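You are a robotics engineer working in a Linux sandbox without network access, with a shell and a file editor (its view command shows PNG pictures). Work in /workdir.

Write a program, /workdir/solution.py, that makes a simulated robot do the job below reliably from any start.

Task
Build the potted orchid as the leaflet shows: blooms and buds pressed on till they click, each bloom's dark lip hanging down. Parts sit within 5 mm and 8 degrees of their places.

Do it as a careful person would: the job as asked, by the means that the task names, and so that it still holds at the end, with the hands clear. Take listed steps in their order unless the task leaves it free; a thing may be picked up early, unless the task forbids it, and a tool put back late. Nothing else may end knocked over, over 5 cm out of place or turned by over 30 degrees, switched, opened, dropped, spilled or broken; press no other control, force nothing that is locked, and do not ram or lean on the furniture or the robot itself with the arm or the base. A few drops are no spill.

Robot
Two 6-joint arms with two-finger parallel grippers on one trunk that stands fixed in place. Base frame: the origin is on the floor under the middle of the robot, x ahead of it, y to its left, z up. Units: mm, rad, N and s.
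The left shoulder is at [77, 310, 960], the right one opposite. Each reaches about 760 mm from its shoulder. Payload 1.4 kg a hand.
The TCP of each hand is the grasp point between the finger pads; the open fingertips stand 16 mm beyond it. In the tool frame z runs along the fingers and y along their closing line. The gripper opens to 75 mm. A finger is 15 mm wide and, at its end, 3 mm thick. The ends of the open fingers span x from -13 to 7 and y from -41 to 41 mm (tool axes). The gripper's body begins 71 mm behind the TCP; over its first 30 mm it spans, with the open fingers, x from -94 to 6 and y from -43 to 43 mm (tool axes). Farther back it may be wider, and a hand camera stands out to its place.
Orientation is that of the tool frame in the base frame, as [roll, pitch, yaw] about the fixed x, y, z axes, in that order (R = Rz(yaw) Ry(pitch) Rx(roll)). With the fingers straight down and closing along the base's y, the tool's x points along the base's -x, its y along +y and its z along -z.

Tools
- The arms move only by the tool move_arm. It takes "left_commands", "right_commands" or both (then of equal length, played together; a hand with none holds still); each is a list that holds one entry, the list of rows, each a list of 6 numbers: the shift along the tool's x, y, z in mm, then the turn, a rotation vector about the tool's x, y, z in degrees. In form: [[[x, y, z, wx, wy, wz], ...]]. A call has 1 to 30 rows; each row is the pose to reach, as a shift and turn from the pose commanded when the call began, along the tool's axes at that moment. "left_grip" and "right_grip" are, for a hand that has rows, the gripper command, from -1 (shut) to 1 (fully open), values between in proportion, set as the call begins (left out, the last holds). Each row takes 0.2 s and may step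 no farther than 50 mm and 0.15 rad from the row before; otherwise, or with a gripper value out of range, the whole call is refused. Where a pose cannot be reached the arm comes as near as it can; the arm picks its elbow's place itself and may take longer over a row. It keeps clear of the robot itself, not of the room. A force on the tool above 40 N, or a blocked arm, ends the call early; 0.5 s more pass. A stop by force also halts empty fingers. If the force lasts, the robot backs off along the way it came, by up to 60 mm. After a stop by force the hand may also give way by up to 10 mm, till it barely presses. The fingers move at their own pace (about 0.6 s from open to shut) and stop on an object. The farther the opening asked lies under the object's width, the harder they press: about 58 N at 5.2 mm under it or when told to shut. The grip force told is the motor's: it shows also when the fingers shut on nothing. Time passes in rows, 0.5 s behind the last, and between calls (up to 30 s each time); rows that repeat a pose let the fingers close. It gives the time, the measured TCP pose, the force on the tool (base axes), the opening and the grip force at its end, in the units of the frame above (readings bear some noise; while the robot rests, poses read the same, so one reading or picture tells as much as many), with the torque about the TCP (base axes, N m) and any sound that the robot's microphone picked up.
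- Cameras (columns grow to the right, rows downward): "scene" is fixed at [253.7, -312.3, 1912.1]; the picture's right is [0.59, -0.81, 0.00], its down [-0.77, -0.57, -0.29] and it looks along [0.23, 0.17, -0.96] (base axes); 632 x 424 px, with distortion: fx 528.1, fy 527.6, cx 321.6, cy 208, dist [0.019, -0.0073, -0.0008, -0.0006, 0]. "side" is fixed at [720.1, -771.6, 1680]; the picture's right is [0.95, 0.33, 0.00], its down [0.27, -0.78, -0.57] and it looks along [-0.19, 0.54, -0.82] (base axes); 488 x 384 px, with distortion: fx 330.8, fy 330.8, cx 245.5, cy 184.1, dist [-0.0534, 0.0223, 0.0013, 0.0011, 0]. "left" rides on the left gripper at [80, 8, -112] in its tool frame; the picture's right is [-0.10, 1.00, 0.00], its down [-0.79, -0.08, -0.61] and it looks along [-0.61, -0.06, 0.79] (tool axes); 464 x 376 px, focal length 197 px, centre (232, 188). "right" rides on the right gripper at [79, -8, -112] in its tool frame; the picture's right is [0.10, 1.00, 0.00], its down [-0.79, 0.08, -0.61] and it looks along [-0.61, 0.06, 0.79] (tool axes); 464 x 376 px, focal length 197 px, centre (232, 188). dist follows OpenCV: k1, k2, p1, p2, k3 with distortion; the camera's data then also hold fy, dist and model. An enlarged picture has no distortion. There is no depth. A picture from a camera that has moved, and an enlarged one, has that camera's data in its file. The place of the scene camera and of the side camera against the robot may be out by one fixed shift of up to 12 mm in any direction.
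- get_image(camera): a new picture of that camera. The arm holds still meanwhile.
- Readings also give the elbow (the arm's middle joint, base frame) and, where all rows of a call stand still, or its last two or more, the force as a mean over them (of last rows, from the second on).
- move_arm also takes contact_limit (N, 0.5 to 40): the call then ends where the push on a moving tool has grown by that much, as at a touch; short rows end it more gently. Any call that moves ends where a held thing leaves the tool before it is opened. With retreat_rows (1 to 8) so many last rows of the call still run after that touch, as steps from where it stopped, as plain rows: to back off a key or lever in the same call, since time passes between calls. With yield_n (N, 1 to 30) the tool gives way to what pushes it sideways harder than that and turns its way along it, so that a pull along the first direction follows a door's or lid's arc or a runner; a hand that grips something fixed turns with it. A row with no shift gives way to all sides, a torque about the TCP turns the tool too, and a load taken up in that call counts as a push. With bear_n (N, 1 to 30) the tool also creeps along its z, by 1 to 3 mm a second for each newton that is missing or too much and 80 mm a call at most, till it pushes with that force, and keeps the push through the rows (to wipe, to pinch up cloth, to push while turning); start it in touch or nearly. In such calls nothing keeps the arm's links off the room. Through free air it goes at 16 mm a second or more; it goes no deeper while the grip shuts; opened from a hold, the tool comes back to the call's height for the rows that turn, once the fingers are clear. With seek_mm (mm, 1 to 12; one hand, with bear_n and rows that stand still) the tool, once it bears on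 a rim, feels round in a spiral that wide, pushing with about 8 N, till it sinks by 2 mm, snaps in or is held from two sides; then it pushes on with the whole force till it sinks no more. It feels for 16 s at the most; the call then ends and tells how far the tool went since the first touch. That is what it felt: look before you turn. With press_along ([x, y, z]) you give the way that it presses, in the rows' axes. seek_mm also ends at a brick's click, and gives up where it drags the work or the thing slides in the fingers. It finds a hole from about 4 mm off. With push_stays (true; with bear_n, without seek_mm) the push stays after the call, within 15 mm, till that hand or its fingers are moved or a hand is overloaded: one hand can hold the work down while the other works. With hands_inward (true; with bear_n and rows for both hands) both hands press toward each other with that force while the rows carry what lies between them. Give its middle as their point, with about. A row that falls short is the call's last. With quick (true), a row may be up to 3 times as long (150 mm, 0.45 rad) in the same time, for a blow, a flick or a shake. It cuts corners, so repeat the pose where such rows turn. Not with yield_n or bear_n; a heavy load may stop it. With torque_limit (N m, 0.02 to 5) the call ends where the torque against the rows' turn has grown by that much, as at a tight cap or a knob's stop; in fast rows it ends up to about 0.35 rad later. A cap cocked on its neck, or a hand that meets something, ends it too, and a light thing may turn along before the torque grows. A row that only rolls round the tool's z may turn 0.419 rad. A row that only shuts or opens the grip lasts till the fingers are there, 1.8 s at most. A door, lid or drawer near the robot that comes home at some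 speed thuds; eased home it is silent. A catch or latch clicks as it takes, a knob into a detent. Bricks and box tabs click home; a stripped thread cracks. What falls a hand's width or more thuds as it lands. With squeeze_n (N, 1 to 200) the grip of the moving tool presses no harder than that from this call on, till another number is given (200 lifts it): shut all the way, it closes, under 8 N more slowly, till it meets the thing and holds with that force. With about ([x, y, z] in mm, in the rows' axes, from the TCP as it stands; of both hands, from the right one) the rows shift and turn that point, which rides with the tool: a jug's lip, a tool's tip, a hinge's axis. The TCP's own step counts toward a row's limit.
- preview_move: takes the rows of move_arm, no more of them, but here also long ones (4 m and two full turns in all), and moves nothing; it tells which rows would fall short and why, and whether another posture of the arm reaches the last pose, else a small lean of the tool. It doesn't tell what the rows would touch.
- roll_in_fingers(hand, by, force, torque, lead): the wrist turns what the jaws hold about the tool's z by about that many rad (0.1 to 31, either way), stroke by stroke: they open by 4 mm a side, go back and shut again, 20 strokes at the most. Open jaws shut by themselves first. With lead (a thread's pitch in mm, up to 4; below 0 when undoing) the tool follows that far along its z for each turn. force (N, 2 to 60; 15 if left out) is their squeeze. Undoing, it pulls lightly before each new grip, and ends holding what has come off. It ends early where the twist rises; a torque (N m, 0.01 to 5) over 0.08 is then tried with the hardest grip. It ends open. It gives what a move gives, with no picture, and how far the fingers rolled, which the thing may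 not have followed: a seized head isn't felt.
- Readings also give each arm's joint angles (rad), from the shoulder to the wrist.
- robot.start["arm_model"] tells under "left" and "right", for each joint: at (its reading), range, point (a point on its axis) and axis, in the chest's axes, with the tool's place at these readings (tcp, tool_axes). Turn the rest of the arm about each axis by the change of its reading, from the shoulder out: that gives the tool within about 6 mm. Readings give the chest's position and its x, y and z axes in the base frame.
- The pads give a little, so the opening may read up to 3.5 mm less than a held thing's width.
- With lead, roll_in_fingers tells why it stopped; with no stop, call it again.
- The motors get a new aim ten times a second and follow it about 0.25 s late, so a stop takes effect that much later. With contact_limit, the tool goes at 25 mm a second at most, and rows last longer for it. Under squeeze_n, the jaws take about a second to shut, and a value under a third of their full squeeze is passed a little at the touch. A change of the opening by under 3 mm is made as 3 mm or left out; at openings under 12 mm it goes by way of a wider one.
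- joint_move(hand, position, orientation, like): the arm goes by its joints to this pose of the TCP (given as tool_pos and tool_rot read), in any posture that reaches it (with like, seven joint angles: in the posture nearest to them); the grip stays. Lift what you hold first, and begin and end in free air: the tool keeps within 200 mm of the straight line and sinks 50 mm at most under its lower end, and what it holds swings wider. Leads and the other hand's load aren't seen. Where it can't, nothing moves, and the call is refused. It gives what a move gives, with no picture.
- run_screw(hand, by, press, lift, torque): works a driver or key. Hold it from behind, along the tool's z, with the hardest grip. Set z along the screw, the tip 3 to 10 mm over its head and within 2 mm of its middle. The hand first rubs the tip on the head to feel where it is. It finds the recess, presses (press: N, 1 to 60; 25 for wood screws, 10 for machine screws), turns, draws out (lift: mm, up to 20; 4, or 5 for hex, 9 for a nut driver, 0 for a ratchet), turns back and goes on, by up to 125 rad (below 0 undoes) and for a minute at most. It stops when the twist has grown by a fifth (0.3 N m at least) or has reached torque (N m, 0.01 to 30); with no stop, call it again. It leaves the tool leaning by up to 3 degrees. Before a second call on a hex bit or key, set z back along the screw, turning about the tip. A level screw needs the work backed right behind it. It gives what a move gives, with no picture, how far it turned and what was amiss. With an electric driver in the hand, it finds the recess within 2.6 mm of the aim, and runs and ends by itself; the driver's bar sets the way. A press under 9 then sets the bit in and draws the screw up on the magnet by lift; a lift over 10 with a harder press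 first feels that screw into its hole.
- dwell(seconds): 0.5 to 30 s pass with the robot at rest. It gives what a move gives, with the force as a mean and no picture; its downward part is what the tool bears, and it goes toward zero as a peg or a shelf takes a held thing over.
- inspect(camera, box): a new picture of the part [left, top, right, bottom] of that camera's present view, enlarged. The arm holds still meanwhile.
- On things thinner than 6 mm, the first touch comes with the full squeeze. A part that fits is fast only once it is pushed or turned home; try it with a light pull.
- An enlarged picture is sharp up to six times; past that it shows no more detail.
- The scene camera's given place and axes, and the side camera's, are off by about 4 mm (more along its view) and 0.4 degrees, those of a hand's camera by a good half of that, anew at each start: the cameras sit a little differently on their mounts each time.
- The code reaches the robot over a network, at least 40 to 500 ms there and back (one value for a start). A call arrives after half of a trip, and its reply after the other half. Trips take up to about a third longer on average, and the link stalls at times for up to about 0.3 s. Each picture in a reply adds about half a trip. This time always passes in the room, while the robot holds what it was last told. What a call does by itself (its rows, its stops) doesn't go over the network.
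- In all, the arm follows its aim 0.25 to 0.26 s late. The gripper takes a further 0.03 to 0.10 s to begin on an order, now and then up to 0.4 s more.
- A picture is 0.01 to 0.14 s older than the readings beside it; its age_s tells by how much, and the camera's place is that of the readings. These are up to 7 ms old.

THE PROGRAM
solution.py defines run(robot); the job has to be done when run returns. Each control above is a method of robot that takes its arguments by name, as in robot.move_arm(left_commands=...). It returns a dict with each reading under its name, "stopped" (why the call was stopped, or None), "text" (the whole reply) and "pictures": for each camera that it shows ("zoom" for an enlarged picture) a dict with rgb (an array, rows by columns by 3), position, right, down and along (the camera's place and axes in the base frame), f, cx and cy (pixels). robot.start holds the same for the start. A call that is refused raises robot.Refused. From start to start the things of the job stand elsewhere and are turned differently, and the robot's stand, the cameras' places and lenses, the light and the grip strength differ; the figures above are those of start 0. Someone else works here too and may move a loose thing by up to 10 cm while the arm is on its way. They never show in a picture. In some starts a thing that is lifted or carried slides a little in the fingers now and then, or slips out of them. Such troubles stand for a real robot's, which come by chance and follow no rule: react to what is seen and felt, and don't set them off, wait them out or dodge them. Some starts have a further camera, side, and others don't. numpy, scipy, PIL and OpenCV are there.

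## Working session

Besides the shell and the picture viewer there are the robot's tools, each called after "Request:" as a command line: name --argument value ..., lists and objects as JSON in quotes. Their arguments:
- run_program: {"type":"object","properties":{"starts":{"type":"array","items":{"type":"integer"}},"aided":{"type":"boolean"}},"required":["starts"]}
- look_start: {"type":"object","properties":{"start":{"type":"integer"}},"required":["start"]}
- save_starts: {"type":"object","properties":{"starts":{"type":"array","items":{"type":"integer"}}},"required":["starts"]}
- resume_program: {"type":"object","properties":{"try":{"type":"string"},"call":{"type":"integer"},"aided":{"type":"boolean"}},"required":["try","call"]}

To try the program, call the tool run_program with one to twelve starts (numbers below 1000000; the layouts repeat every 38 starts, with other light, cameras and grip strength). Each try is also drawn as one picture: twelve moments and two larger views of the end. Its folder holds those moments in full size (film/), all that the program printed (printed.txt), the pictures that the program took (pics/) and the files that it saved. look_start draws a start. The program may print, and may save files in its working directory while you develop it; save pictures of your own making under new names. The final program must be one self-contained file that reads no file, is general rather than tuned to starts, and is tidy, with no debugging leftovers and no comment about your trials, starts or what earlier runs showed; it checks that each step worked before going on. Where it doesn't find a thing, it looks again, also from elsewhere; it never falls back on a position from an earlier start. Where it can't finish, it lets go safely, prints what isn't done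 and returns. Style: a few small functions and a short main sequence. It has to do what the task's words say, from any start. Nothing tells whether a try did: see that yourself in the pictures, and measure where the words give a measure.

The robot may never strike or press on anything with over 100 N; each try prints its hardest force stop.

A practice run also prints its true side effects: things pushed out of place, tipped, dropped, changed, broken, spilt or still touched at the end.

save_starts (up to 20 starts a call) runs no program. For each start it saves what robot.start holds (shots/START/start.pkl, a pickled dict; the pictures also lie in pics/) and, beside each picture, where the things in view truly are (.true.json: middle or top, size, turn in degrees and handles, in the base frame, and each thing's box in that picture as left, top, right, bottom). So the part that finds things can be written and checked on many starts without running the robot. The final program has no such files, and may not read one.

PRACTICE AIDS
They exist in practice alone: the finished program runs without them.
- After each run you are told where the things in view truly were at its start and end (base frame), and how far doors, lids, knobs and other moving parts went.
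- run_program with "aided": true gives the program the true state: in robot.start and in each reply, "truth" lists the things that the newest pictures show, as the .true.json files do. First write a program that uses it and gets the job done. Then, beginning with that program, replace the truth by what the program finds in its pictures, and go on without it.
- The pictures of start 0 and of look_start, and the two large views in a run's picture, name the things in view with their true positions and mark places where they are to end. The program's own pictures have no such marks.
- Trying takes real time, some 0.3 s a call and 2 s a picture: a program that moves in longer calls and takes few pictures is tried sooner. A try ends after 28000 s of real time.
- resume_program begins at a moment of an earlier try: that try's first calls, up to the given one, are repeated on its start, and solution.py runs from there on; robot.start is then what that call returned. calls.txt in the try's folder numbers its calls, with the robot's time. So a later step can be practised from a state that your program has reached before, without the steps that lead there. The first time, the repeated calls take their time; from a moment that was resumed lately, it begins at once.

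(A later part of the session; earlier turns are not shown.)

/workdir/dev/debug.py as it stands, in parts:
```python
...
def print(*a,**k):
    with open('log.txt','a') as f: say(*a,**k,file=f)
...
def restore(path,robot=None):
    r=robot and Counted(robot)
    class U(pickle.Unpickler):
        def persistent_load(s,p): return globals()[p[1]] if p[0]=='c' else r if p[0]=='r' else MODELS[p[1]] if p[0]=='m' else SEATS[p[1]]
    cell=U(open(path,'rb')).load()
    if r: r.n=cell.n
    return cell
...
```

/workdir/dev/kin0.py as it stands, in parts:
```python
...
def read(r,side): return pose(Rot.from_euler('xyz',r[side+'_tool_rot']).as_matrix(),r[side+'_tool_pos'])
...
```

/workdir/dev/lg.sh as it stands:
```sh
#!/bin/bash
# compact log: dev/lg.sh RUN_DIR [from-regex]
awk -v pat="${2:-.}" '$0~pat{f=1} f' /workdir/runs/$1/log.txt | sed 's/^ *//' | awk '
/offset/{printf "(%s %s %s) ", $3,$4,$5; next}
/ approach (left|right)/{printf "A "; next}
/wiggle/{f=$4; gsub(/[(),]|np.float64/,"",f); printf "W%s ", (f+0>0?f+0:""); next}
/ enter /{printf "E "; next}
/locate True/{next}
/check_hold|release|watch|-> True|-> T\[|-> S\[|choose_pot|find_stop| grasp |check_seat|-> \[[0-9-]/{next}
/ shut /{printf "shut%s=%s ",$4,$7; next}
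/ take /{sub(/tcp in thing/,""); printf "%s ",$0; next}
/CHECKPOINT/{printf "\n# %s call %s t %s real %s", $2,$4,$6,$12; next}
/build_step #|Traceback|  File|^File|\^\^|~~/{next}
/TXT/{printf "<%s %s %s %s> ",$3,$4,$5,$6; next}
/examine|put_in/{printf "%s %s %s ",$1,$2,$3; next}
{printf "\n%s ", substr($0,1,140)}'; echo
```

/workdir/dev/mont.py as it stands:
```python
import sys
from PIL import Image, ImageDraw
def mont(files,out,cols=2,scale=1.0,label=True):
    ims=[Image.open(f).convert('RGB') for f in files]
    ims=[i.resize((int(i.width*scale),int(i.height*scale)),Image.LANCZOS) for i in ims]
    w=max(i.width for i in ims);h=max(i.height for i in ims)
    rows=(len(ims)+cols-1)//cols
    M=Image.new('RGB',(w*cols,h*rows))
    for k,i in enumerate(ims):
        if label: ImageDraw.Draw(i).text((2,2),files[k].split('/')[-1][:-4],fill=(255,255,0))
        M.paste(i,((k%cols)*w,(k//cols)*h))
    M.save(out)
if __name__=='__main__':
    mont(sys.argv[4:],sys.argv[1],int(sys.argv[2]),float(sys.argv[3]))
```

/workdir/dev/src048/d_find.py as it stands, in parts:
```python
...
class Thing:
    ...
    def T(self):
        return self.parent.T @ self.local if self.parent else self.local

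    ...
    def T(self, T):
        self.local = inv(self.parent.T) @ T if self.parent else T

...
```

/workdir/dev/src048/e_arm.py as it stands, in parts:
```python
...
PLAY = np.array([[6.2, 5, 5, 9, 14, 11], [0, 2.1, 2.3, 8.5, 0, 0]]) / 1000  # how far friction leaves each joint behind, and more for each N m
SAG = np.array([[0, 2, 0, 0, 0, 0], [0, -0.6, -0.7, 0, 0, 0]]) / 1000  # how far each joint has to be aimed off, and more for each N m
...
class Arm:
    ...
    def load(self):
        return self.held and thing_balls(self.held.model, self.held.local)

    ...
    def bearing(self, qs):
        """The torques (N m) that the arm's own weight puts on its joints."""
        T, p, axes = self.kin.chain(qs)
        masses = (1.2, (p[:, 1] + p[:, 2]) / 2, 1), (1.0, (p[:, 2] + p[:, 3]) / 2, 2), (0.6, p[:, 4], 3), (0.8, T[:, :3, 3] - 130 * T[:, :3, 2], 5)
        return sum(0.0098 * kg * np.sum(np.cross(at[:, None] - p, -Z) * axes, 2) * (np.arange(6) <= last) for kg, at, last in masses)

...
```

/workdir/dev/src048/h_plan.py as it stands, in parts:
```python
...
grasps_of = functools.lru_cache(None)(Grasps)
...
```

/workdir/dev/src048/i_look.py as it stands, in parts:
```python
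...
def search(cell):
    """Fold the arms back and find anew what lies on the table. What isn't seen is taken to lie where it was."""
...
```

View /tmp/m.png

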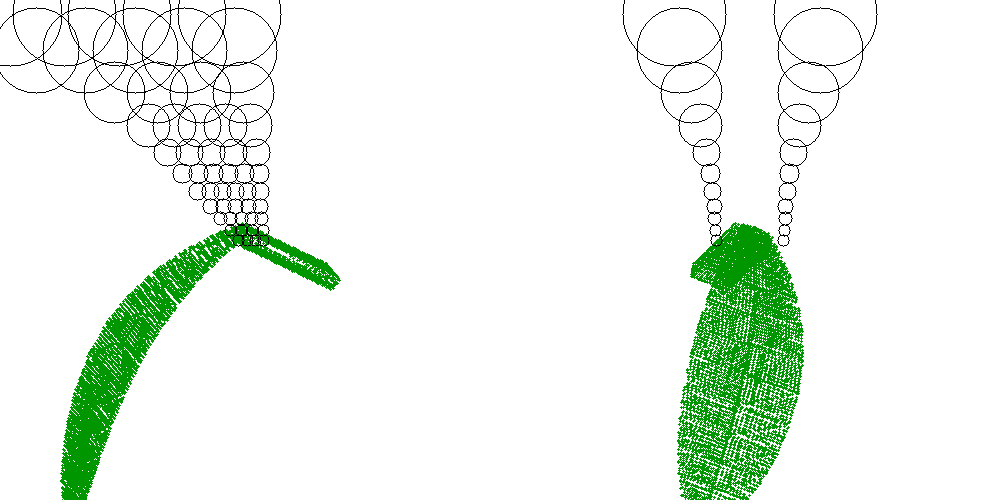

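```bash
cd /workdir; export OMP_NUM_THREADS=1 OPENBLAS_NUM_THREADS=1; cat > dev/f43.py <<'E'
"""outcomes of leaf grasps by class"""
exec(open('/workdir/dev/common.py').read())
import re,glob,collections
out=collections.defaultdict(list)
for p in sorted(glob.glob('/workdir/runs/04[578]_*/log.txt')+glob.glob('/workdir/runs/049_*/log.txt')+glob.glob('/workdir/runs/05*/log.txt')):
    L=open(p).read().split('\n')
    for i,l in enumerate(L):
        m=re.search(r'\[(\d+)\|\d+\] grasp (\w+) (\w+ leaf)@\[.*\] (\d+)',l)
        if not m: continue
        g=grasps_of(m.group(3)); k=int(m.group(4)); T=g.T[k]; w=g.width[k]
        cls='tang' if w==14 else 'thin' if w==5 else 'edge' if w==6 else 'rolled%.0f'%w if w<20 else 'blade'+'R'*int(abs(T[1,1])<0.999)
        nxt='\n'.join(L[i+1:i+13]); tr=re.search(r'TROUBLE (.{0,50})',nxt); sh=re.search(r'N width ([\d.]+)',nxt); lo=re.search(r'locate (\w+) \w+ leaf ([\d.]+) \[(.*?)\]',nxt)
        rot=np.linalg.norm(np.array(lo.group(3).split(),float)[3:]) if lo else -1
        out[cls].append('%s:%s w%s r%.0f%s'%(p.split('/')[3][-2:],m.group(1),sh and sh.group(1),rot,' !!'+tr.group(1) if tr else ''))
for c,v in out.items(): print(c,len(v),'\n   ',' | '.join(v if c!='tang' else [x for x in v if '!!' in x]))
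E
python dev/f43.py; grep -n "find_stopover\|-> \[\|locate\|enter" runs/048_start31/log.txt | awk -F'[][|]' '$2>=296 && $2<=630' | grep -v " pot " | cut -c1-150
```

```text
tang 83 
    58:520 w14.6 r-1 !!the right arm fell short: stopped in row 9 (right  | 61:230 w14.3 r6 !!the hands can't pass a short leaf on | 61:258 w13.1 r4 !!the hands can't pass a short leaf on | 65:62 w14.7 r-1 !!the right arm fell short: stopped in row 9 (right  | 31:642 w19.5 r7 !!the fingers missed a short leaf
blade 15 
    24:290 w32.6 r4 | 59:127 w39.0 r6 !!a place is beyond the right arm's reach | 59:236 w39.0 r1 | 61:61 w38.4 r1 | 61:114 w39.1 r1 | 61:211 w32.9 r3 | 61:328 w32.9 r1 | 63:226 w38.6 r5 | 63:321 w33.0 r3 | 65:248 w33.0 r3 | 65:308 w33.0 r1 | 29:77 w38.5 r1 | 29:160 w38.5 r1 | 31:153 w39.0 r2 | 31:461 w32.6 r1
edge 4 
    58:548 w7.6 r2 | 58:569 w5.6 r3 | 29:216 w7.8 r8 | 31:579 w7.0 r4
rolled19 3 
    30:98 w14.9 r-1 !!the right arm fell short: stopped in row 5 (right  | 31:323 wNone r-1 !!the left arm fell short: stopped in row 1 (left ha | 31:485 wNone r1 !!the fingers missed a short leaf
thin 9 
    31:365 w4.2 r2 | 31:518 w4.2 r1 | 31:539 w4.2 r2 | 31:559 w4.2 r1 | 31:628 w4.8 r2 | 31:686 w4.2 r1 | 32:345 w4.0 r1 !!the hands can't pass a short leaf on | 32:385 w4.2 r0 | 32:472 w4.2 r1
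185:  [300|832] -> [0.2,2.8] cpu 0.3
188: [300|832] find_stopover long leaf@[496 378 749] S[ 493. -140.  794.]
189:  [300|832] -> [40.0,S[475. 418. 740.]] cpu 3.9
192:   [304|849] locate True long leaf 0.89 [ 5.9 -7.7  3.6 -0.8 -0.3 -0.4]
195:   [308|859] enter left  miss [-0.5  1.8  0.8] 0.4deg F [-11.5, -0.1, 1.8]
200:   [312|865] locate True long leaf 0.89 [-0.4 -0.2  0.1 -0.5 -0.1  0.9]
203:    [314|871] locate True long leaf 0.93 [-1.1  0.1  0.2  0.2  2.2 -0.4]
204:   [317|878] enter left  miss [-1.4  0.1  1.5] 0.7deg F [-3.9, -0.4, 6.3]
206: [319|882] find_stopover long leaf@[494 360 752] S[ 493. -140.  794.]
207:  [319|882] -> [4.5,S[ 497. -197.  740.]] cpu 1.9
210:   [323|896] locate True long leaf 0.74 [-0.3  1.4 -1.6 -0.  -2.4  0.3]
213:   [327|905] enter left  miss [0.3 1.3 1.1] 0.2deg F [-5.0, -1.9, 3.1]
221: [340|920] find_stopover long leaf@[469 411 770] S[ 493. -140.  794.]
222:  [340|920] -> [40.0,S[505. 261. 793.]] cpu 9.9
225:   [344|953] locate True long leaf 0.97 [-9.4  0.5 -5.2 -0.6 -2.2 -0.8]
228:   [350|968] enter left  miss [ 0.7 -0.1  1.1] 0.1deg F [0.7, -1.5, 3.0]
233:   [354|974] locate True long leaf 0.90 [ 0.8  0.  -0.3 -0.  -2.3  0.2]
236:    [357|983] locate True long leaf 0.93 [-0.1  0.1  0.3  0.2  0.2  0.1]
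237:   [359|989] enter left  miss [-0.8 -1.3  1.2] 0.6deg F [0.7, 0.6, 5.6]
240:  [365|1009] locate True long leaf 0.88 [ 2.9  7.5 -0.1  0.9 -3.2 -0.4]
243:  [369|1021] enter left  miss [-0.  -0.8  0.7] 0.3deg F [-6.2, 0.1, 3.8]
248:  [373|1027] locate True long leaf 0.75 [ 0.  -1.  -1.8  1.4  0.4  0.4]
251:   [373|1027] -> [T[462. 141. 908.],464] cpu 0.3
253:   [375|1035] locate True long leaf 0.75 [ 0.7  3.   0.   5.6 -1.7  1.1]
254:  [379|1043] locate True long leaf 0.84 [ 1.2  1.3 -0.6 -1.2 -0.9  0.9]
257:   [385|1059] enter right  miss [ 0.8 -1.3 -4.7] 0.3deg F [-5.8, -5.4, 3.0]
261:   [390|1066] locate True long leaf 0.83 [-0.9 -0.6  0.1 -1.2  2.5 -1.3]
283:  [417|1126] -> [0.9,2.4] cpu 0.2
287:  [423|1147] locate True short leaf 0.79 [ 5.3 -4.7  6.1 -0.1 -0.9 -0.2]
290:  [429|1162] enter right  miss [ 0.3 -0.6  0.3] 0.2deg F [1.8, 1.6, 2.5]
295:  [433|1167] locate True short leaf 0.68 [ 0.2  0.1 -3.9  0.4 -0.3  0.4]
314:  [455|1215] -> [0.9,2.8] cpu 0.2
317: [455|1215] find_stopover short leaf@[460 -12 759] S[ 473. -102.  794.]
318:  [455|1215] -> [2.0,S[ 513. -419.  742.]] cpu 2.3
321:   [461|1236] locate True short leaf 0.89 [ 7.7 -2.   2.8 -0.2 -3.3  1.2]
324:   [466|1250] enter right  miss [-1.9 -1.2 -4.2] 0.6deg F [-7.8, -5.1, 2.1]
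329:   [470|1255] locate True short leaf 0.76 [ 0.3 -0.3  0.1 -0.4 -0.7 -0.1]
332:    [472|1264] locate True short leaf 0.80 [ 0.2 -0.3 -0.1 -0.2 -0.2  0.2]
333:   [475|1271] enter right  miss [ 9.2 -1.7  8.4] 3.1deg F [-6.4, 2.2, 14.9]
336:  [481|1285] locate True short leaf 0.89 [  1.1   3.   -3.7  63.6 -11.8  45.2]
337: [481|1285] find_stopover short leaf@[ 481 -428  761] S[ 473. -102.  794.]
338:  [481|1285] -> [2.5,S[ 561. -419.  742.]] cpu 2.9
341:   [485|1298] locate True short leaf 0.79 [ 1.1 -0.9 -0.  -0.4 -0.4 -0. ]
344:   [491|1312] enter right  miss [4.9 1.1 5.5] 1.4deg F [-5.7, 2.4, 6.8]
350: [514|1340] find_stopover short leaf@[ 484 -421  753] S[ 473. -102.  794.]
351:  [514|1340] -> [40.0,S[ 503. -358.  747.]] cpu 4.7
354:   [518|1364] locate True short leaf 0.79 [11.   7.2 -0.2 -0.9  0.  -0.7]
357:   [524|1377] enter right  miss [ 2.2 -0.1  0.3] 0.3deg F [-7.0, 2.0, 2.8]
362:   [528|1384] locate True short leaf 0.91 [-0.   0.6  3.   0.9  0.2  0.4]
365:    [530|1390] locate True short leaf 0.93 [-0.5  0.6  1.  -0.1  0.9 -0.8]
366:   [533|1397] enter right  miss [-2.8  0.8  2.9] 1.3deg F [-0.8, -1.6, 10.6]
368: [535|1401] find_stopover short leaf@[ 531 -390  758] S[ 473. -102.  794.]
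369:  [535|1401] -> [40.0,S[ 508. -337.  747.]] cpu 9.9
372:   [539|1420] locate True short leaf 0.73 [ 1.8 -1.8 -0.8 -1.1 -2.  -0.3]
375:   [544|1432] enter right  miss [-0.4 -0.4 -0.9] 0.1deg F [-0.6, 0.4, 3.2]
380:   [548|1439] locate True short leaf 0.88 [-0.3  0.7  0.7  1.4  0.8 -0.1]
383:    [550|1441] locate True short leaf 0.89 [-0.1  0.3  0.2  0.   0.1 -0.3]
384:   [553|1448] enter right  miss [-2.   0.8  2.5] 0.9deg F [-5.0, -0.7, 8.7]
386: [555|1452] find_stopover short leaf@[ 541 -365  757] S[ 473. -102.  794.]
387:  [555|1452] -> [40.0,S[ 437. -334.  755.]] cpu 10.0
390:   [559|1472] locate True short leaf 0.69 [ 0.7 -0.9 -0.5 -0.8 -0.9 -0.5]
393:   [564|1484] enter right  miss [-0.4  0.3  0.4] 0.4deg F [-0.1, 1.6, 3.0]
398:   [568|1490] locate True short leaf 0.88 [-0.3  0.5  1.2  1.1  0.7 -0.2]
401:    [570|1493] locate True short leaf 0.89 [-0.2  0.8  0.6  0.2  0.5 -0.3]
402:   [573|1500] enter right  miss [-2.5 -2.1  3.4] 1.6deg F [-2.5, 0.2, 11.3]
404: [575|1504] find_stopover short leaf@[ 456 -376  766] S[ 473. -102.  794.]
405:  [575|1504] -> [20.0,S[473. 248. 750.]] cpu 5.5
408:   [579|1521] locate True short leaf 0.47 [ 1.8 -2.9 -1.9 -0.1 -0.  -1.3]
411:   [585|1536] enter right  miss [-1.7  0.2 -3.5] 0.6deg F [-3.3, 1.8, 4.6]
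416:   [589|1542] locate True short leaf 0.67 [-3.9  0.2  3.5 -0.3  3.8  2.1]
419:    [592|1554] locate True short leaf 0.73 [-2.9  0.1  1.2  0.1  3.3  0.8]
420:   [595|1561] enter right  miss [8.9 2.  4.3] 2.9deg F [-8.0, -13.4, 8.6]
422: [597|1565] find_stopover short leaf@[482 295 762] S[ 473. -102.  794.]
423:  [597|1565] -> [4.7,S[ 494. -396.  742.]] cpu 4.4
426:   [601|1584] locate False short leaf 0.01 [-0.  0.  0. -0. -0.  0.]
434:  [628|1644] locate True short leaf 0.93 [ 19.7  -3.7  -2.7  -1.7 -17.2  10.7]
```

```bash
cd /workdir; sed -n 1468,1535p runs/048_start31/log.txt | cut -c1-170 | grep -v "free_hands\|search\|^build"; ls runs/048_start31 | grep "f19[5-9]\|f20"; python dev/mont.py /tmp/m.png 1 0.9 $(ls runs/048_start31/f19[7-9]*.jpg runs/048_start31/f204*.jpg| head -4)
```

```text
  [1961|4992] -> [inf] cpu 1.5
 [1961|4992] examine right bud@[ 612 -558  747] T[ 605. -558.  756.]
  [1965|5014] locate True bud 0.94 [  9.3   1.4 -12.1   3.1  -1.4  -3.9]
 [1965|5014] find_stopover bud@[ 611 -571  754] S[ 457. -277.  969.]
  [1965|5014] -> [4.9,S[480. 169. 753.]] cpu 3.4
 [1965|5014] move_aside bud@[ 611 -571  754] S[480. 169. 753.]
  [1965|5014] examine right bud@[ 611 -571  754] T[ 608. -560.  763.]
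   [1971|5038] locate True bud 0.95 [-0.8  0.9 -0.1  0.4  0.6 -0.3]
  [1971|5038] grasp right bud@[ 611 -571  754] 679
   [1975|5047] approach right  miss [-0.3 -0.1 -0.3] 0.3deg F [-12.5, 3.5, 3.0]
   [1978|5052] enter right  miss [7.9 0.3 5.4] 1.3deg F [-14.4, 6.3, 4.9]
   [1980|5056] TROUBLE the fingers missed a bud
[1991|5064] build_step #18 bud
 [1991|5064] find_stopover bud@[ 617 -559  747] S[ 457. -277.  969.]
  [1991|5064] -> [inf] cpu 1.3
 [1991|5064] examine right bud@[ 617 -559  747] T[ 609. -559.  756.]
  [1995|5092] locate True bud 0.94 [  8.4   2.7 -12.3  -0.2  -0.8  -0.3]
 [1995|5092] find_stopover bud@[ 616 -572  753] S[ 457. -277.  969.]
  [1995|5092] -> [inf] cpu 1.3
 [1995|5092] move_aside bud@[ 616 -572  753]
  [1995|5092] examine right bud@[ 616 -572  753]
   [1999|5102] locate True bud 0.93 [ 1.3 -0.9 -0.4 -0.5 -0.1  1.8]
 [1999|5102] TROUBLE no hand gets hold of a bud
[2009|5110] build_step #18 bud
 [2009|5110] find_stopover bud@[ 616 -558  747] S[ 457. -277.  969.]
  [2009|5110] -> [inf] cpu 1.7
 [2009|5110] examine right bud@[ 616 -558  747] T[ 609. -559.  756.]
  [2013|5140] locate True bud 0.95 [  7.8   3.7 -11.   -0.7  -1.3  -4.7]
 [2013|5140] find_stopover bud@[ 618 -571  753] S[ 457. -277.  969.]
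  [2013|5140] -> [inf] cpu 1.3
 [2013|5140] move_aside bud@[ 618 -571  753]
  [2013|5140] examine right bud@[ 618 -571  753]
   [2017|5151] locate True bud 0.93 [ 1.8 -2.1 -1.8 -0.4  0.7  3.3]
 [2017|5151] TROUBLE no hand gets hold of a bud
[2027|5158] build_step #18 bud
 [2027|5158] find_stopover bud@[ 616 -558  747] S[ 457. -277.  969.]
  [2027|5158] -> [inf] cpu 2.4
 [2027|5158] examine right bud@[ 616 -558  747] T[ 610. -559.  757.]
  [2031|5186] locate True bud 0.92 [  9.8   0.5 -13.   -1.3  -0.9  -2.6]
 [2031|5186] find_stopover bud@[ 614 -573  754] S[ 457. -277.  969.]
  [2031|5186] -> [inf] cpu 1.3
 [2031|5186] move_aside bud@[ 614 -573  754]
  [2031|5186] examine right bud@[ 614 -573  754]
   [2035|5197] locate True bud 0.93 [ 0.2  0.4  0.4 -0.1  0.3  2.8]
 [2035|5197] TROUBLE no hand gets hold of a bud
[2045|5204] build_step #18 bud
 [2045|5204] find_stopover bud@[ 616 -559  747] S[ 457. -277.  969.]
  [2045|5204] -> [inf] cpu 1.4
 [2045|5204] examine right bud@[ 616 -559  747] T[ 609. -559.  756.]
  [2049|5232] locate True bud 0.94 [  8.4   2.4 -12.4  -0.4  -0.7   0.8]
 [2049|5232] grasp right bud@[ 616 -572  753] 2521
  [2053|5242] approach right  miss [ 0.1 -0.3  0.9] 0.2deg F [-8.2, 5.2, 2.3]
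  [2055|5246] enter right  miss [ 2.7 -2.9  5.3] 0.6deg F [-11.7, 5.7, 5.8]
  [2057|5250] TROUBLE the fingers missed a bud
f1951.jpg
f1961.jpg
f1965.jpg
f1971.jpg
f1995.jpg
f1999.jpg
f2013.jpg
f2017.jpg
f2031.jpg
f2035.jpg
f2049.jpg
f2071.jpg
f2075.jpg
f2090.jpg
f2094.jpg
```

View /tmp/m.png

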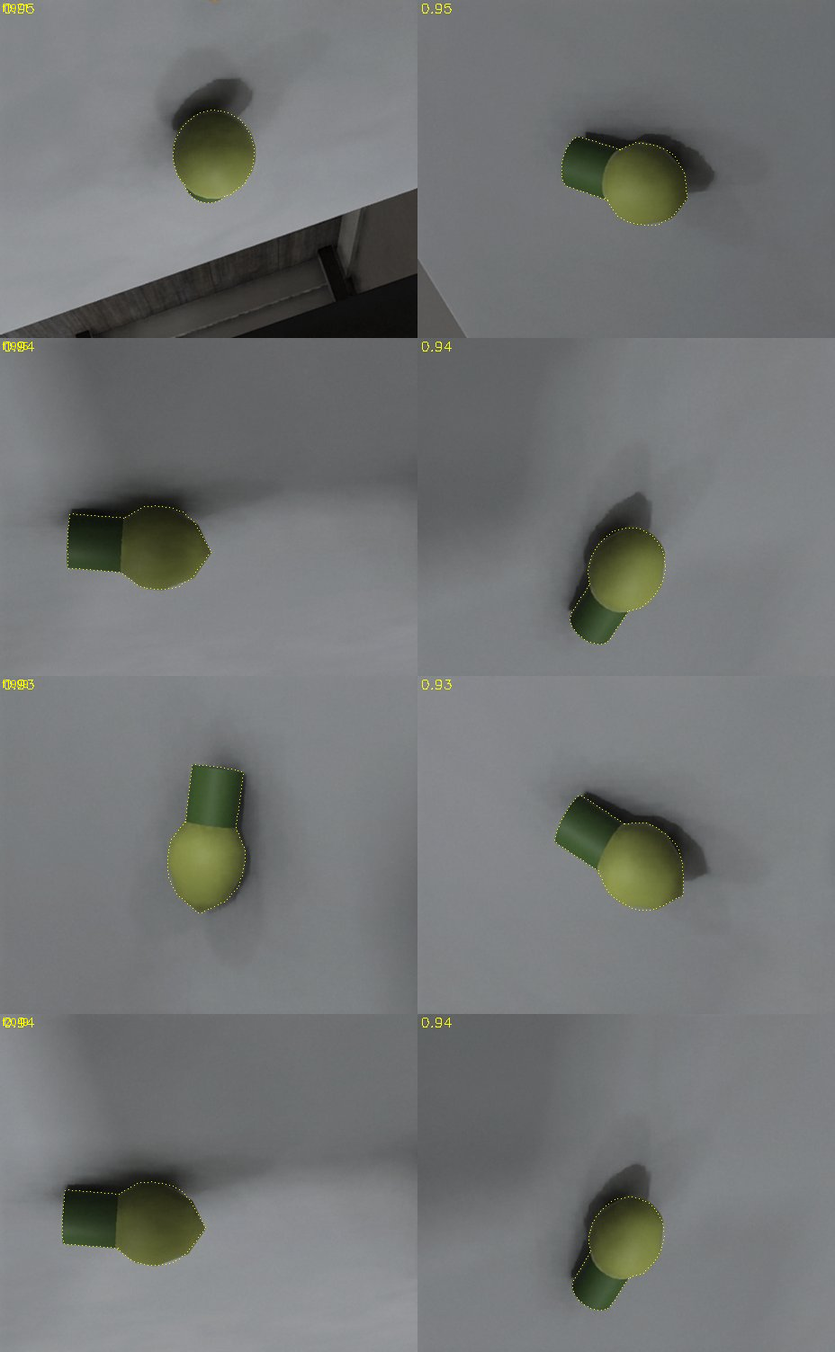

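```bash
cd /workdir; export OMP_NUM_THREADS=1 OPENBLAS_NUM_THREADS=1; cat dev/f37.py | head -20; python dev/f37.py 048_start29 048_start31 048_start32; dev/lg.sh 048_start31 | awk -F'[][|]' '$2>=990 && $2<=1330' | cut -c1-700
```

```text
"""pot pose over the steps"""
exec(open('/workdir/dev/common.py').read())
yaw=lambda T:np.degrees(np.arctan2(T[1,0],T[0,0]))
for d in sorted(sum((glob.glob(f'/workdir/runs/{p}_start*') for p in sys.argv[1:]),[])):
    out=[]
    for k in (0,4,5,8,10,11,12,13,17,18):
        try: c=restore(f'{d}/c_build_step{k:02d}.pkl')
        except Exception: continue
        out.append('%d:(%.0f %.0f %.0f)'%(k,*(c.pot.T-c.place)[:2,3],yaw(c.pot.T)-yaw(c.place)))
    print(d[-11:],'%.0f %.0f %.0f'%(*c.place[:2,3],yaw(c.place)),*out)
[1001|2561] pinch #8 bloom bloom@[512 -20 993] 0 A E <heard: snap  > shut34=25.3 
[1011|2590] -> [right] cpu 1.6 (0.3 2.1 2.4deg) 
# c_build_step09 call 1015 t 2596 real 2944[1015|2596] examine right A E shut20=41.9 [1026|2628] take right bloom  [ 0.9 -1.  19.7] z [ 0.   -0.01 -1.  ] y [-0.    1.   -0.01] tilt 1 
[1026|2628] lift right [1031|2650] put_in right (9.1 26.4 3.3deg) A (8.5 9.7 1.1deg) (11.1 17.1 1.1deg) A (4.9 11.1 0.3deg) A (6.6 9.2 0.7deg) (10.4 17.9 0.9deg) A (7.1 10.2 1.0deg) 
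[1061|2706] TROUBLE the bloom doesn't go in 
[1061|2706] free_hands 
[1063|2713] find_spare_place right 
[1063|2713] lay_down right T[ 470. -313.  748.] E 
[1072|2756] search 
[1092|2772] move_aside bloom@[470 191 759] S[471. 388. 740.] [1092|2772] examine left A E shut20=42.6 [1104|2817] take left bloom  [ 2.6 -1.6 19.7] z [-0.74 -0.13 -0.66] y [ 0.17 -0.99 -0.  ] tilt 19 
[1104|2817] lift left 
[1106|2820] lay_down left T[471. 388. 740.] E [1111|2833] examine left A E shut20=42.6 [1121|2857] take left bloom  [-3.   1.8 18.3] z [ 0.41 -0.07 -0.91] y [-0.17 -0.99 -0.  ] tilt 25 
[1121|2857] lift left [1125|2871] put_in left (3.1 29.1 0.3deg) A (0.6 10.0 0.4deg) W (1.0 8.8 1.7deg) W (0.2 4.1 1.3deg) 
[1139|2900] pinch #9 bloom bloom@[518  26 963] 0 A E <heard: snap  > shut34=25.6 
[1151|2934] -> [right] cpu 1.4 (0.3 0.4 2.4deg) 
# c_build_step10 call 1155 t 2940 real 3347[1155|2940] examine right A E shut20=42.6 [1167|2973] take right bloom  [ 1.3 -1.8 17.9] z [ 0.   -0.01 -1.  ] y [ 0.18  0.98 -0.01] tilt 2 
[1167|2973] lift right [1172|2994] put_in right (10.7 23.2 1.3deg) A (6.1 9.7 0.4deg) (8.1 17.7 0.5deg) A (5.5 10.1 0.3deg) A (5.9 9.7 0.5deg) (6.4 17.2 0.7deg) A (5.4 11.2 0.4deg) 
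[1203|3051] TROUBLE the bloom doesn't go in 
[1203|3051] free_hands 
[1206|3060] find_spare_place right 
[1206|3060] lay_down right T[ 469. -329.  748.] E 
[1215|3102] search [1235|3118] examine right A E shut20=42.6 [1246|3154] take right bloom  [ 1.6  0.9 20.2] z [-0.49  0.08 -0.87] y [-0.17 -0.99  0.  ] tilt 31 
[1246|3154] lift right [1250|3169] put_in right (8.7 30.2 1.2deg) A (5.0 9.4 0.8deg) (9.4 17.5 1.0deg) A (4.0 10.8 0.4deg) A (7.4 10.6 0.7deg) A (6.8 10.1 0.8deg) 
[1277|3226] TROUBLE the bloom doesn't go in 
[1277|3226] free_hands 
[1280|3234] find_spare_place right 
[1280|3234] lay_down right T[ 536. -471.  740.] E <stopped in row 1> 
[1288|3269] TROUBLE the right arm fell short: stopped in row 1 (right hand): the force on the tool passed its limit at 40 N (the readings ar 
[1288|3269] search [1309|3292] examine right A E shut20=42.2 [1319|3327] take right bloom  [ 1.6 -1.  20.5] z [ 0. -0. -1.] y [-0.35  0.94 -0.  ] tilt 2 
[1319|3327] lift right [1323|3341] put_in right (3.6 29.2 0.6deg) A (0.3 11.4 0.3deg) W (0.7 6.2 0.8deg) W (1.3 2.0 1.2deg) 
```

```bash
cd /workdir; export OMP_NUM_THREADS=1 OPENBLAS_NUM_THREADS=1; python dev/f37.py 048; awk -F'[][|]' '$2>=1031 && $2<=1061 || $2>=1250 && $2<=1277' runs/048_start31/log.txt | grep "approach\|offset" | cut -c1-150; python dev/mont.py /tmp/m.png 1 0.9 $(ls runs/048_start31/f10[3-5]*.jpg | sed -n 2p) $(ls runs/048_start31/f11[7-9]*.jpg | sed -n 2p)  $(ls runs/048_start31/f12[5-7]*.jpg | sed -n 2p)
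```

```text
048_start29 470 -85 -10 0:(1 -4 -1) 4:(0 -3 -1) 5:(-1 -1 -1) 8:(-1 0 -1) 10:(1 4 -13) 11:(4 3 -13) 12:(-2 6 -13) 13:(4 1 -10) 17:(4 1 -10) 18:(2 1 -10)
048_start30 470 -85 -10
048_start31 494 -105 -10 0:(10 -1 -0) 4:(5 -1 -1) 5:(5 -2 -0) 8:(7 -1 -0) 10:(9 -2 -0) 11:(7 2 -0) 12:(-0 -2 -4) 13:(7 -1 -2) 17:(5 -2 1) 18:(2 -3 1)
048_start32 506 -65 -5 0:(4 -4 -2) 4:(5 2 -2) 5:(5 -0 -2) 8:(5 -0 -2) 10:(2 -0 -2) 11:(4 -0 -2) 12:(4 5 -2) 13:(5 -2 -3) 17:(2 -3 -3) 18:(-1 -3 -3)
  [1034|2658]    offset 9.1 26.4 3.3deg [ 0.1 -9.1 26.4 -1.1  3.   1.1]
  [1037|2667] approach right  miss [ 1.4  0.4 -6.2] 0.4deg F [-5.4, -4.6, 2.0]
  [1039|2667]    offset 8.5 9.7 1.1deg [-1.3 -8.4  9.7 -0.3  0.1  1.1]
  [1043|2672]    offset 11.1 17.1 1.1deg [  0.9 -11.1  17.1  -0.7  -0.4   0.7]
  [1046|2681] approach right  miss [ 0.2  1.1 -5.5] 0.5deg F [-5.2, -5.3, 3.4]
  [1048|2681]    offset 4.9 11.1 0.3deg [-1.1 -4.8 11.1  0.1  0.   0.3]
  [1051|2690] approach right  miss [ 1.1 -0.4 -6.4] 0.8deg F [-5.0, -3.6, 2.8]
  [1053|2690]    offset 6.6 9.2 0.7deg [-0.7 -6.5  9.2 -0.4  0.1  0.6]
  [1057|2695]    offset 10.4 17.9 0.9deg [  2.2 -10.2  17.9  -0.8  -0.3   0.3]
  [1060|2704] approach right  miss [ 0.5 -0.6 -6.9] 1.0deg F [-5.0, -4.8, 3.8]
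  [1060|2704]    offset 7.1 10.2 1.0deg [ 0.5 -7.1 10.2 -0.5 -0.1  0.8]
  [1254|3178]    offset 8.7 30.2 1.2deg [-2.1 -8.4 30.2  0.1 -0.9  0.8]
  [1257|3187] approach right  miss [ 0.9  0.8 -4.6] 0.5deg F [-5.7, -5.6, 1.3]
  [1259|3187]    offset 5.0 9.4 0.8deg [ 0.5 -5.   9.4 -0.7 -0.2 -0.4]
  [1263|3193]    offset 9.4 17.5 1.0deg [ 2.9 -8.9 17.5 -0.7 -0.8 -0.1]
  [1266|3203] approach right  miss [ 0.1  0.7 -4.3] 0.5deg F [-6.3, -5.5, 2.7]
  [1268|3203]    offset 4.0 10.8 0.4deg [-0.9 -3.9 10.8 -0.1  0.1  0.4]
  [1271|3213] approach right  miss [-0.1  0.1 -7.3] 0.9deg F [-6.8, -6.0, 1.8]
  [1273|3213]    offset 7.4 10.6 0.7deg [-0.4 -7.4 10.6 -0.3  0.3  0.6]
  [1276|3223] approach right  miss [ 0.9  0.7 -6.6] 0.8deg F [-7.0, -5.7, 1.9]
  [1276|3223]    offset 6.8 10.1 0.8deg [-1.1 -6.7 10.1 -0.3  0.1  0.7]
```

View /tmp/m.png

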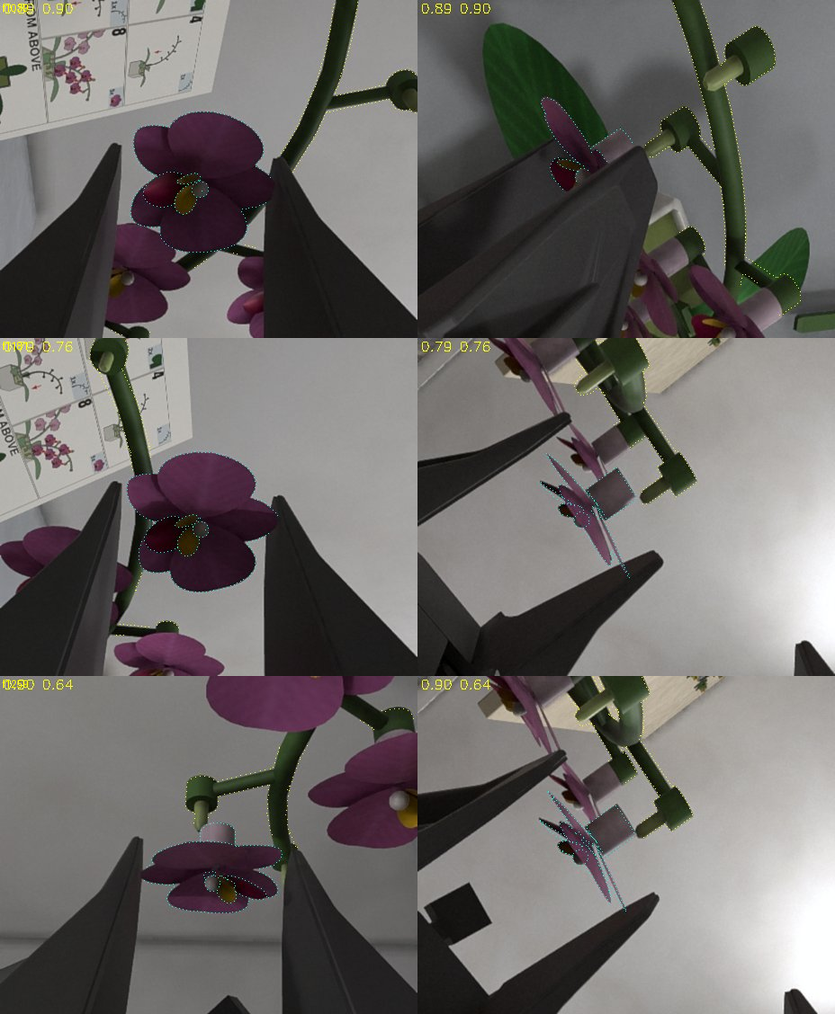

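```bash
cd /workdir; export OMP_NUM_THREADS=1 OPENBLAS_NUM_THREADS=1; cat > dev/f44.py <<'E'
"""f44 RUN from to: commanded - read joints (mrad)"""
import pickle,sys,numpy as np
np.set_printoptions(suppress=True,linewidth=200)
tr=pickle.load(open(f'/workdir/runs/{sys.argv[1]}/trace.pkl','rb'))
for a,b in zip(sys.argv[2::2],sys.argv[3::2]):
  for n,side,qs,read,w,F in tr:
    if int(a)<=n<=int(b): print(n,side[0],len(qs),'read',read.round(3),'cmd-read',((qs[-1]-read)*1000).round(0),'last move',((qs[-1]-qs[max(-6,-len(qs))])*1000).round(0),w,F)
E
python dev/f44.py 048_start31 1031 1060 1254 1266 | grep " r "
```

```text
1031 r 31 read [ 0.888  0.682  2.071 -1.082  2.635  1.574] cmd-read [  8.  -5.  22. -16.  -8.  -4.] last move [  -0.  189.   65. -255.   -0.   -0.] 41.9 [0.6, 0.6, 3.6]
1035 r 8 read [ 0.87   0.745  1.979 -1.088  2.677  1.557] cmd-read [ -7. -10.   1.  28. -20.  -6.] last move [-16.   9. -17.  52. -44. -12.] 41.9 [-5.4, -4.2, 3.7]
1036 r 7 read [ 0.867  0.722  1.996 -1.072  2.668  1.559] cmd-read [ -4.  -2.  -4.  17. -15.  -5.] last move [-32.  58. -47.  52. -44. -34.] 41.9 [-6.3, -5.1, 3.1]
1037 r 7 read [ 0.867  0.734  1.991 -1.095  2.67   1.555] cmd-read [ -3. -14.   2.  33. -15.   0.] last move [-32.  58. -47.  52. -44. -34.] 41.9 [-5.4, -4.6, 2.0]
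1040 r 2 read [ 0.866  0.732  1.988 -1.074  2.67   1.557] cmd-read [  2. -16.  10.   1.  -3.   7.] last move [0. 0. 0. 0. 0. 0.] 41.9 [-1.5, -1.9, 1.5]
1041 r 7 read [ 0.888  0.728  2.011 -1.09   2.698  1.567] cmd-read [ 12. -42.  26. -24.   7.   9.] last move [ 19.  -4.  20. -15.  19.   1.] 41.9 [4.1, 3.9, -3.5]
1044 r 8 read [ 0.87   0.731  1.991 -1.086  2.676  1.559] cmd-read [ -4.  -8.   1.  21. -14.  17.] last move [-16.  59. -47.  52. -44.  34.] 41.9 [-5.1, -5.0, 3.0]
1045 r 7 read [ 0.87   0.727  1.997 -1.096  2.678  1.557] cmd-read [ -4.  -4.  -5.  27. -16.  18.] last move [-32.  59. -47.  52. -44.  34.] 41.9 [-5.7, -4.4, 2.7]
1046 r 7 read [ 0.87   0.731  1.992 -1.095  2.675  1.555] cmd-read [ -5.  -8.  -1.  29. -14.  20.] last move [-32.  59. -47.  52. -44.  34.] 41.9 [-5.2, -5.3, 3.4]
1049 r 7 read [ 0.869  0.733  1.99  -1.073  2.674  1.56 ] cmd-read [ -5. -11.  -1.  22. -17.   0.] last move [-32.  59. -47.   9. -44. -34.] 41.9 [-4.6, -3.8, 2.2]
1050 r 7 read [ 0.87   0.727  1.991 -1.081  2.673  1.564] cmd-read [ -7.  -5.  -2.  27. -17.  -1.] last move [-32.  59. -47.  52. -44. -34.] 41.9 [-5.5, -4.7, 3.4]
1051 r 7 read [ 0.865  0.726  1.991 -1.069  2.668  1.567] cmd-read [ -3.  -4.  -2.  18. -13.  -4.] last move [-32.  59. -47.  52. -44. -34.] 41.9 [-5.0, -3.6, 2.8]
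1054 r 2 read [ 0.865  0.725  1.991 -1.069  2.669  1.569] cmd-read [  1. -16.   9.   1.  -3.   8.] last move [0. 0. 0. 0. 0. 0.] 41.9 [-1.6, -2.7, 2.5]
1055 r 7 read [ 0.888  0.722  2.019 -1.089  2.698  1.578] cmd-read [ 11. -43.  23. -20.   5.  11.] last move [ 19.  -5.  21. -15.  19.   1.] 41.9 [4.0, 4.0, -3.3]
1058 r 8 read [ 0.871  0.733  1.99  -1.093  2.679  1.56 ] cmd-read [ -7.  -8.   1.  26. -15.  17.] last move [-16.  59. -17.  52. -44.  34.] 41.9 [-4.3, -3.7, 2.6]
1059 r 7 read [ 0.868  0.731  1.995 -1.096  2.676  1.555] cmd-read [ -5.  -7.  -4.  31. -12.  19.] last move [-32.  59. -47.  52. -44.  34.] 41.9 [-5.3, -4.5, 2.3]
1060 r 7 read [ 0.868  0.728  1.993 -1.081  2.68   1.559] cmd-read [ -4.  -4.  -3.  20. -14.  16.] last move [-32.  59. -47.  52. -44.  34.] 41.9 [-5.0, -4.8, 3.8]
1255 r 8 read [ 0.888  0.699  1.858 -1.022  2.188 -1.482] cmd-read [ -6.  -3.  -6.  23. -21.  11.] last move [-15.   9. -18.   9. -15.  11.] 42.6 [-5.8, -6.1, 1.9]
1256 r 7 read [ 0.888  0.687  1.869 -1.025  2.179 -1.489] cmd-read [ -6.  -6.  -8.  29. -17.  19.] last move [-32.  59. -48.  45. -43.  33.] 42.6 [-5.2, -5.7, 2.6]
1257 r 7 read [ 0.888  0.686  1.865 -1.013  2.183 -1.478] cmd-read [ -6.  -5.  -3.  23. -19.  13.] last move [-32.  59. -48.  45. -43.  33.] 42.6 [-5.7, -5.6, 1.3]
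1260 r 2 read [ 0.887  0.684  1.866 -1.01   2.182 -1.477] cmd-read [ -0. -16.   8.   4.  -5.   5.] last move [0. 0. 0. 0. 0. 0.] 42.6 [-1.0, -0.7, 1.2]
1261 r 7 read [ 0.908  0.683  1.887 -1.032  2.21  -1.48 ] cmd-read [ 10. -49.  30. -13.   3.  -5.] last move [ 18.  -7.  22. -17.  18.  -2.] 42.6 [5.7, 3.6, -1.5]
1264 r 8 read [ 0.888  0.69   1.87  -1.02   2.176 -1.494] cmd-read [ -5.  -6. -11.  32. -14.  19.] last move [-15.  59. -18.   9. -15.  33.] 42.6 [-5.8, -5.3, 2.2]
1265 r 7 read [ 0.887  0.686  1.864 -1.007  2.178 -1.484] cmd-read [ -3.  -2.  -8.  24. -13.  12.] last move [-32.  59. -48.  45. -43.  33.] 42.6 [-5.1, -5.7, 2.5]
1266 r 7 read [ 0.889  0.686  1.865 -1.013  2.179 -1.492] cmd-read [ -4.  -2.  -8.  25. -13.  15.] last move [-32.  59. -48.  45. -43.  33.] 42.6 [-6.3, -5.5, 2.7]
```

```bash
cd /workdir; export OMP_NUM_THREADS=1 OPENBLAS_NUM_THREADS=1; cat > dev/f45.py <<'E'
"""per-start friction and sag"""
exec(open('/workdir/dev/common.py').read())
for d in sorted(sum((glob.glob(f'/workdir/runs/{p}_start*') for p in sys.argv[1:]),[])):
    tr=pickle.load(open(d+'/trace.pkl','rb')); cell=restore(d+'/c_place_pot.pkl')
    for arm in cell.arms:
        rows=[(qs,read) for n,side,qs,read,w,F in tr if side==arm.side and len(qs)>8 and np.abs(qs[0]-qs[-1]).max()>0.3]
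        tau=arm.bearing(np.array([r for _,r in rows])); err=np.array([qs[-1]-r for qs,r in rows])*1000
        d1=np.array([qs[-1]-qs[-3] for qs,r in rows]); d2=np.array([qs[-1]-qs[-5] for qs,r in rows]); s=''
        for j in range(6):
            ok=(np.sign(d1[:,j])==np.sign(d2[:,j]))&(np.abs(d1[:,j])>0.002); w=np.sign(d1[ok,j]); t=tau[ok,j]
            res=err[ok,j]-1000*(SAG[0,j]+SAG[1,j]*t+w*(PLAY[0,j]+PLAY[1,j]*abs(t)))
            A=np.c_[t,w*1000*(PLAY[0,j]+PLAY[1,j]*abs(t))]
            p=least_squares(lambda p:np.r_[A@p-res,p*0.3],[0,0],loss='soft_l1',f_scale=3).x
            s+=' |J%d %5.1f %5.2f %4.1f>%3.1f'%(j+1,*p,np.sqrt(np.median(res**2))*1.48,np.sqrt(np.median((res-A@p)**2))*1.48)
        print(d[-2:],arm.side[0],s)
E
python dev/f45.py 045 047 048
```

```text
24 l  |J1  11.5  0.18  3.8>3.3 |J2  -0.2 -0.02  4.2>4.1 |J3   0.2  0.07  4.8>4.6 |J4  -0.9  0.09  4.7>5.4 |J5  -1.7  0.17  5.3>4.5 |J6  -5.1  0.33  8.9>7.2
24 r  |J1   4.2  0.13  3.0>2.5 |J2  -0.2  0.01  3.5>3.2 |J3   0.2  0.07  5.4>4.9 |J4   1.9  0.16  5.5>4.7 |J5  -4.0 -0.02  4.6>4.4 |J6   2.1  0.00  4.9>4.8
58 l  |J1 -18.2  0.29  6.0>5.1 |J2  -0.1  0.06  7.6>8.0 |J3   1.4 -0.11 14.7>13.0 |J4  -4.3  0.25 17.4>14.5 |J5 -10.7 -0.05  9.3>8.9 |J6 -10.7 -0.02  6.6>6.8
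58 r  |J1  -1.1  0.14  2.9>3.1 |J2   0.2  0.05  5.2>5.5 |J3  -0.3  0.21  7.1>6.0 |J4   2.2 -0.12  7.2>4.9 |J5 -13.1 -0.04  6.0>5.6 |J6   0.2 -0.08  5.8>5.2
59 l  |J1   5.0  0.16  2.8>3.0 |J2  -0.4  0.04  5.3>3.5 |J3   0.6  0.01  5.8>4.7 |J4  -2.1  0.10  7.7>6.5 |J5  -3.0  0.05  5.5>5.3 |J6  -8.6  0.34  7.8>5.6
59 r  |J1   3.5  0.03  3.3>3.4 |J2  -0.1 -0.03  6.1>6.4 |J3   1.5  0.08 11.2>5.6 |J4  -5.8  0.28 12.3>7.3 |J5 -12.8 -0.12  5.7>4.4 |J6   0.8 -0.03  4.8>5.0
61 l  |J1  -8.8  0.22  3.2>3.7 |J2  -0.3 -0.01  5.6>4.7 |J3   0.4  0.09  7.1>6.1 |J4   1.0  0.31  8.4>5.3 |J5  -6.9  0.08  5.3>5.2 |J6   7.5  0.33  6.9>6.3
61 r  |J1 -14.7  0.13  3.1>3.4 |J2  -0.3  0.10  5.2>4.6 |J3   1.1  0.08  9.4>4.8 |J4  -4.7  0.04  6.8>5.9 |J5 -12.4  0.11  5.6>6.1 |J6  -3.3  0.09  4.4>3.9
28 l  |J1   1.5 -0.14  2.1>1.4 |J2   0.1 -0.03  4.3>4.3 |J3  -0.4  0.11  4.2>5.3 |J4   1.1  0.15  7.9>8.0 |J5  -3.6  0.07  4.6>5.4 |J6  -6.3 -0.01  3.6>3.6
28 r  |J1  -5.8 -0.18  3.2>2.5 |J2   0.1  0.04  4.0>2.8 |J3   0.3  0.08  5.1>4.8 |J4  -2.0  0.22  7.7>7.0 |J5  -0.6  0.01  5.8>5.9 |J6 -20.7  0.16  7.1>5.7
63 l  |J1  -9.6  0.10  3.0>2.7 |J2  -0.1  0.07  4.9>4.1 |J3   0.1  0.01  4.4>4.2 |J4   0.1  0.21  6.9>5.4 |J5  -9.1 -0.07  5.0>4.7 |J6  -2.9  0.35  6.8>3.5
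63 r  |J1  12.6  0.22  4.4>4.9 |J2   0.1 -0.08  4.7>4.9 |J3   1.2  0.05 10.1>7.1 |J4 -11.0  0.12 13.1>8.0 |J5  -7.2  0.04  7.9>6.9 |J6 -10.9  0.04  7.8>7.0
64 l  |J1   3.6  0.08  3.0>2.8 |J2  -0.1 -0.02  3.5>3.2 |J3   0.3 -0.00  4.7>4.9 |J4   0.4  0.11  5.3>5.3 |J5  -7.9 -0.10  4.6>3.9 |J6  -2.3  0.38  8.4>5.1
64 r  |J1   0.2 -0.21  3.4>3.3 |J2  -0.2  0.02  6.2>5.6 |J3   0.7  0.02  7.5>7.3 |J4  -1.2  0.15  7.1>6.6 |J5 -14.9 -0.08  6.0>4.9 |J6  -5.2  0.12  5.2>4.9
65 l  |J1  11.0  0.11  5.7>5.5 |J2  -0.2  0.03  4.6>4.6 |J3   0.3  0.05  9.7>9.3 |J4   2.3  0.26 10.9>9.4 |J5 -16.1  0.06  7.3>7.0 |J6  -5.0 -0.09  9.2>9.1
65 r  |J1  -0.8 -0.18  2.7>1.9 |J2  -0.0  0.02  3.1>2.8 |J3   0.3  0.03  4.0>3.4 |J4  -1.8  0.28  6.3>4.4 |J5  -5.4 -0.01  4.6>4.7 |J6  -6.9  0.26  5.4>5.0
29 l  |J1   5.3 -0.16  2.5>2.4 |J2   0.2 -0.03  3.6>3.5 |J3  -0.2  0.05  3.6>3.5 |J4   0.2  0.09  4.3>3.9 |J5  -5.7  0.11  4.7>4.3 |J6  -8.4 -0.01  5.7>5.3
29 r  |J1  -4.0  0.02  3.8>4.1 |J2  -0.4  0.07  6.4>6.7 |J3   0.8 -0.05  7.8>6.5 |J4  -0.6  0.14  6.7>6.7 |J5 -10.1  0.04  5.4>5.3 |J6   4.0  0.20  7.0>6.8
30 l  |J1  13.8  0.03  4.5>2.5 |J2  -0.2 -0.06  5.0>4.6 |J3   0.4  0.06  5.7>5.5 |J4   7.3  0.35  9.9>4.6 |J5 -10.3  0.31  6.5>4.8 |J6  -9.2  0.49  9.8>6.8
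30 r  |J1   5.7 -0.24  3.0>2.2 |J2   0.1 -0.00  3.1>3.1 |J3   0.1 -0.01  2.4>2.4 |J4  -2.4  0.04  4.3>3.9 |J5  -7.3  0.03  4.5>4.0 |J6  -4.1  0.36  6.9>4.0
31 l  |J1 -13.7 -0.10  5.1>5.7 |J2  -0.0  0.01  4.2>4.2 |J3  -0.3  0.08  6.5>6.3 |J4   0.2  0.03  9.1>8.7 |J5  -9.7 -0.01  7.0>6.4 |J6  -9.1  0.10  6.0>5.4
31 r  |J1  -1.3  0.15  3.6>3.2 |J2  -0.3 -0.03  7.0>8.2 |J3   0.1  0.03  7.3>7.0 |J4   0.6  0.11  7.2>6.5 |J5  -4.9 -0.16  9.4>10.1 |J6 -10.7  0.33  9.5>6.5
32 l  |J1   0.8  0.02  3.0>3.2 |J2   0.1 -0.03  3.8>3.4 |J3   0.8  0.03  6.0>5.1 |J4  -5.4  0.01  7.9>5.6 |J5 -15.8 -0.09  6.7>5.2 |J6  -4.4  0.24  6.8>4.7
32 r  |J1  -2.4 -0.15  2.8>2.4 |J2  -0.1  0.14  5.0>3.9 |J3  -0.2  0.12  5.7>5.2 |J4   0.3  0.20  6.9>5.3 |J5  -8.0 -0.04  4.3>4.3 |J6  -1.2 -0.06  4.3>4.4
```

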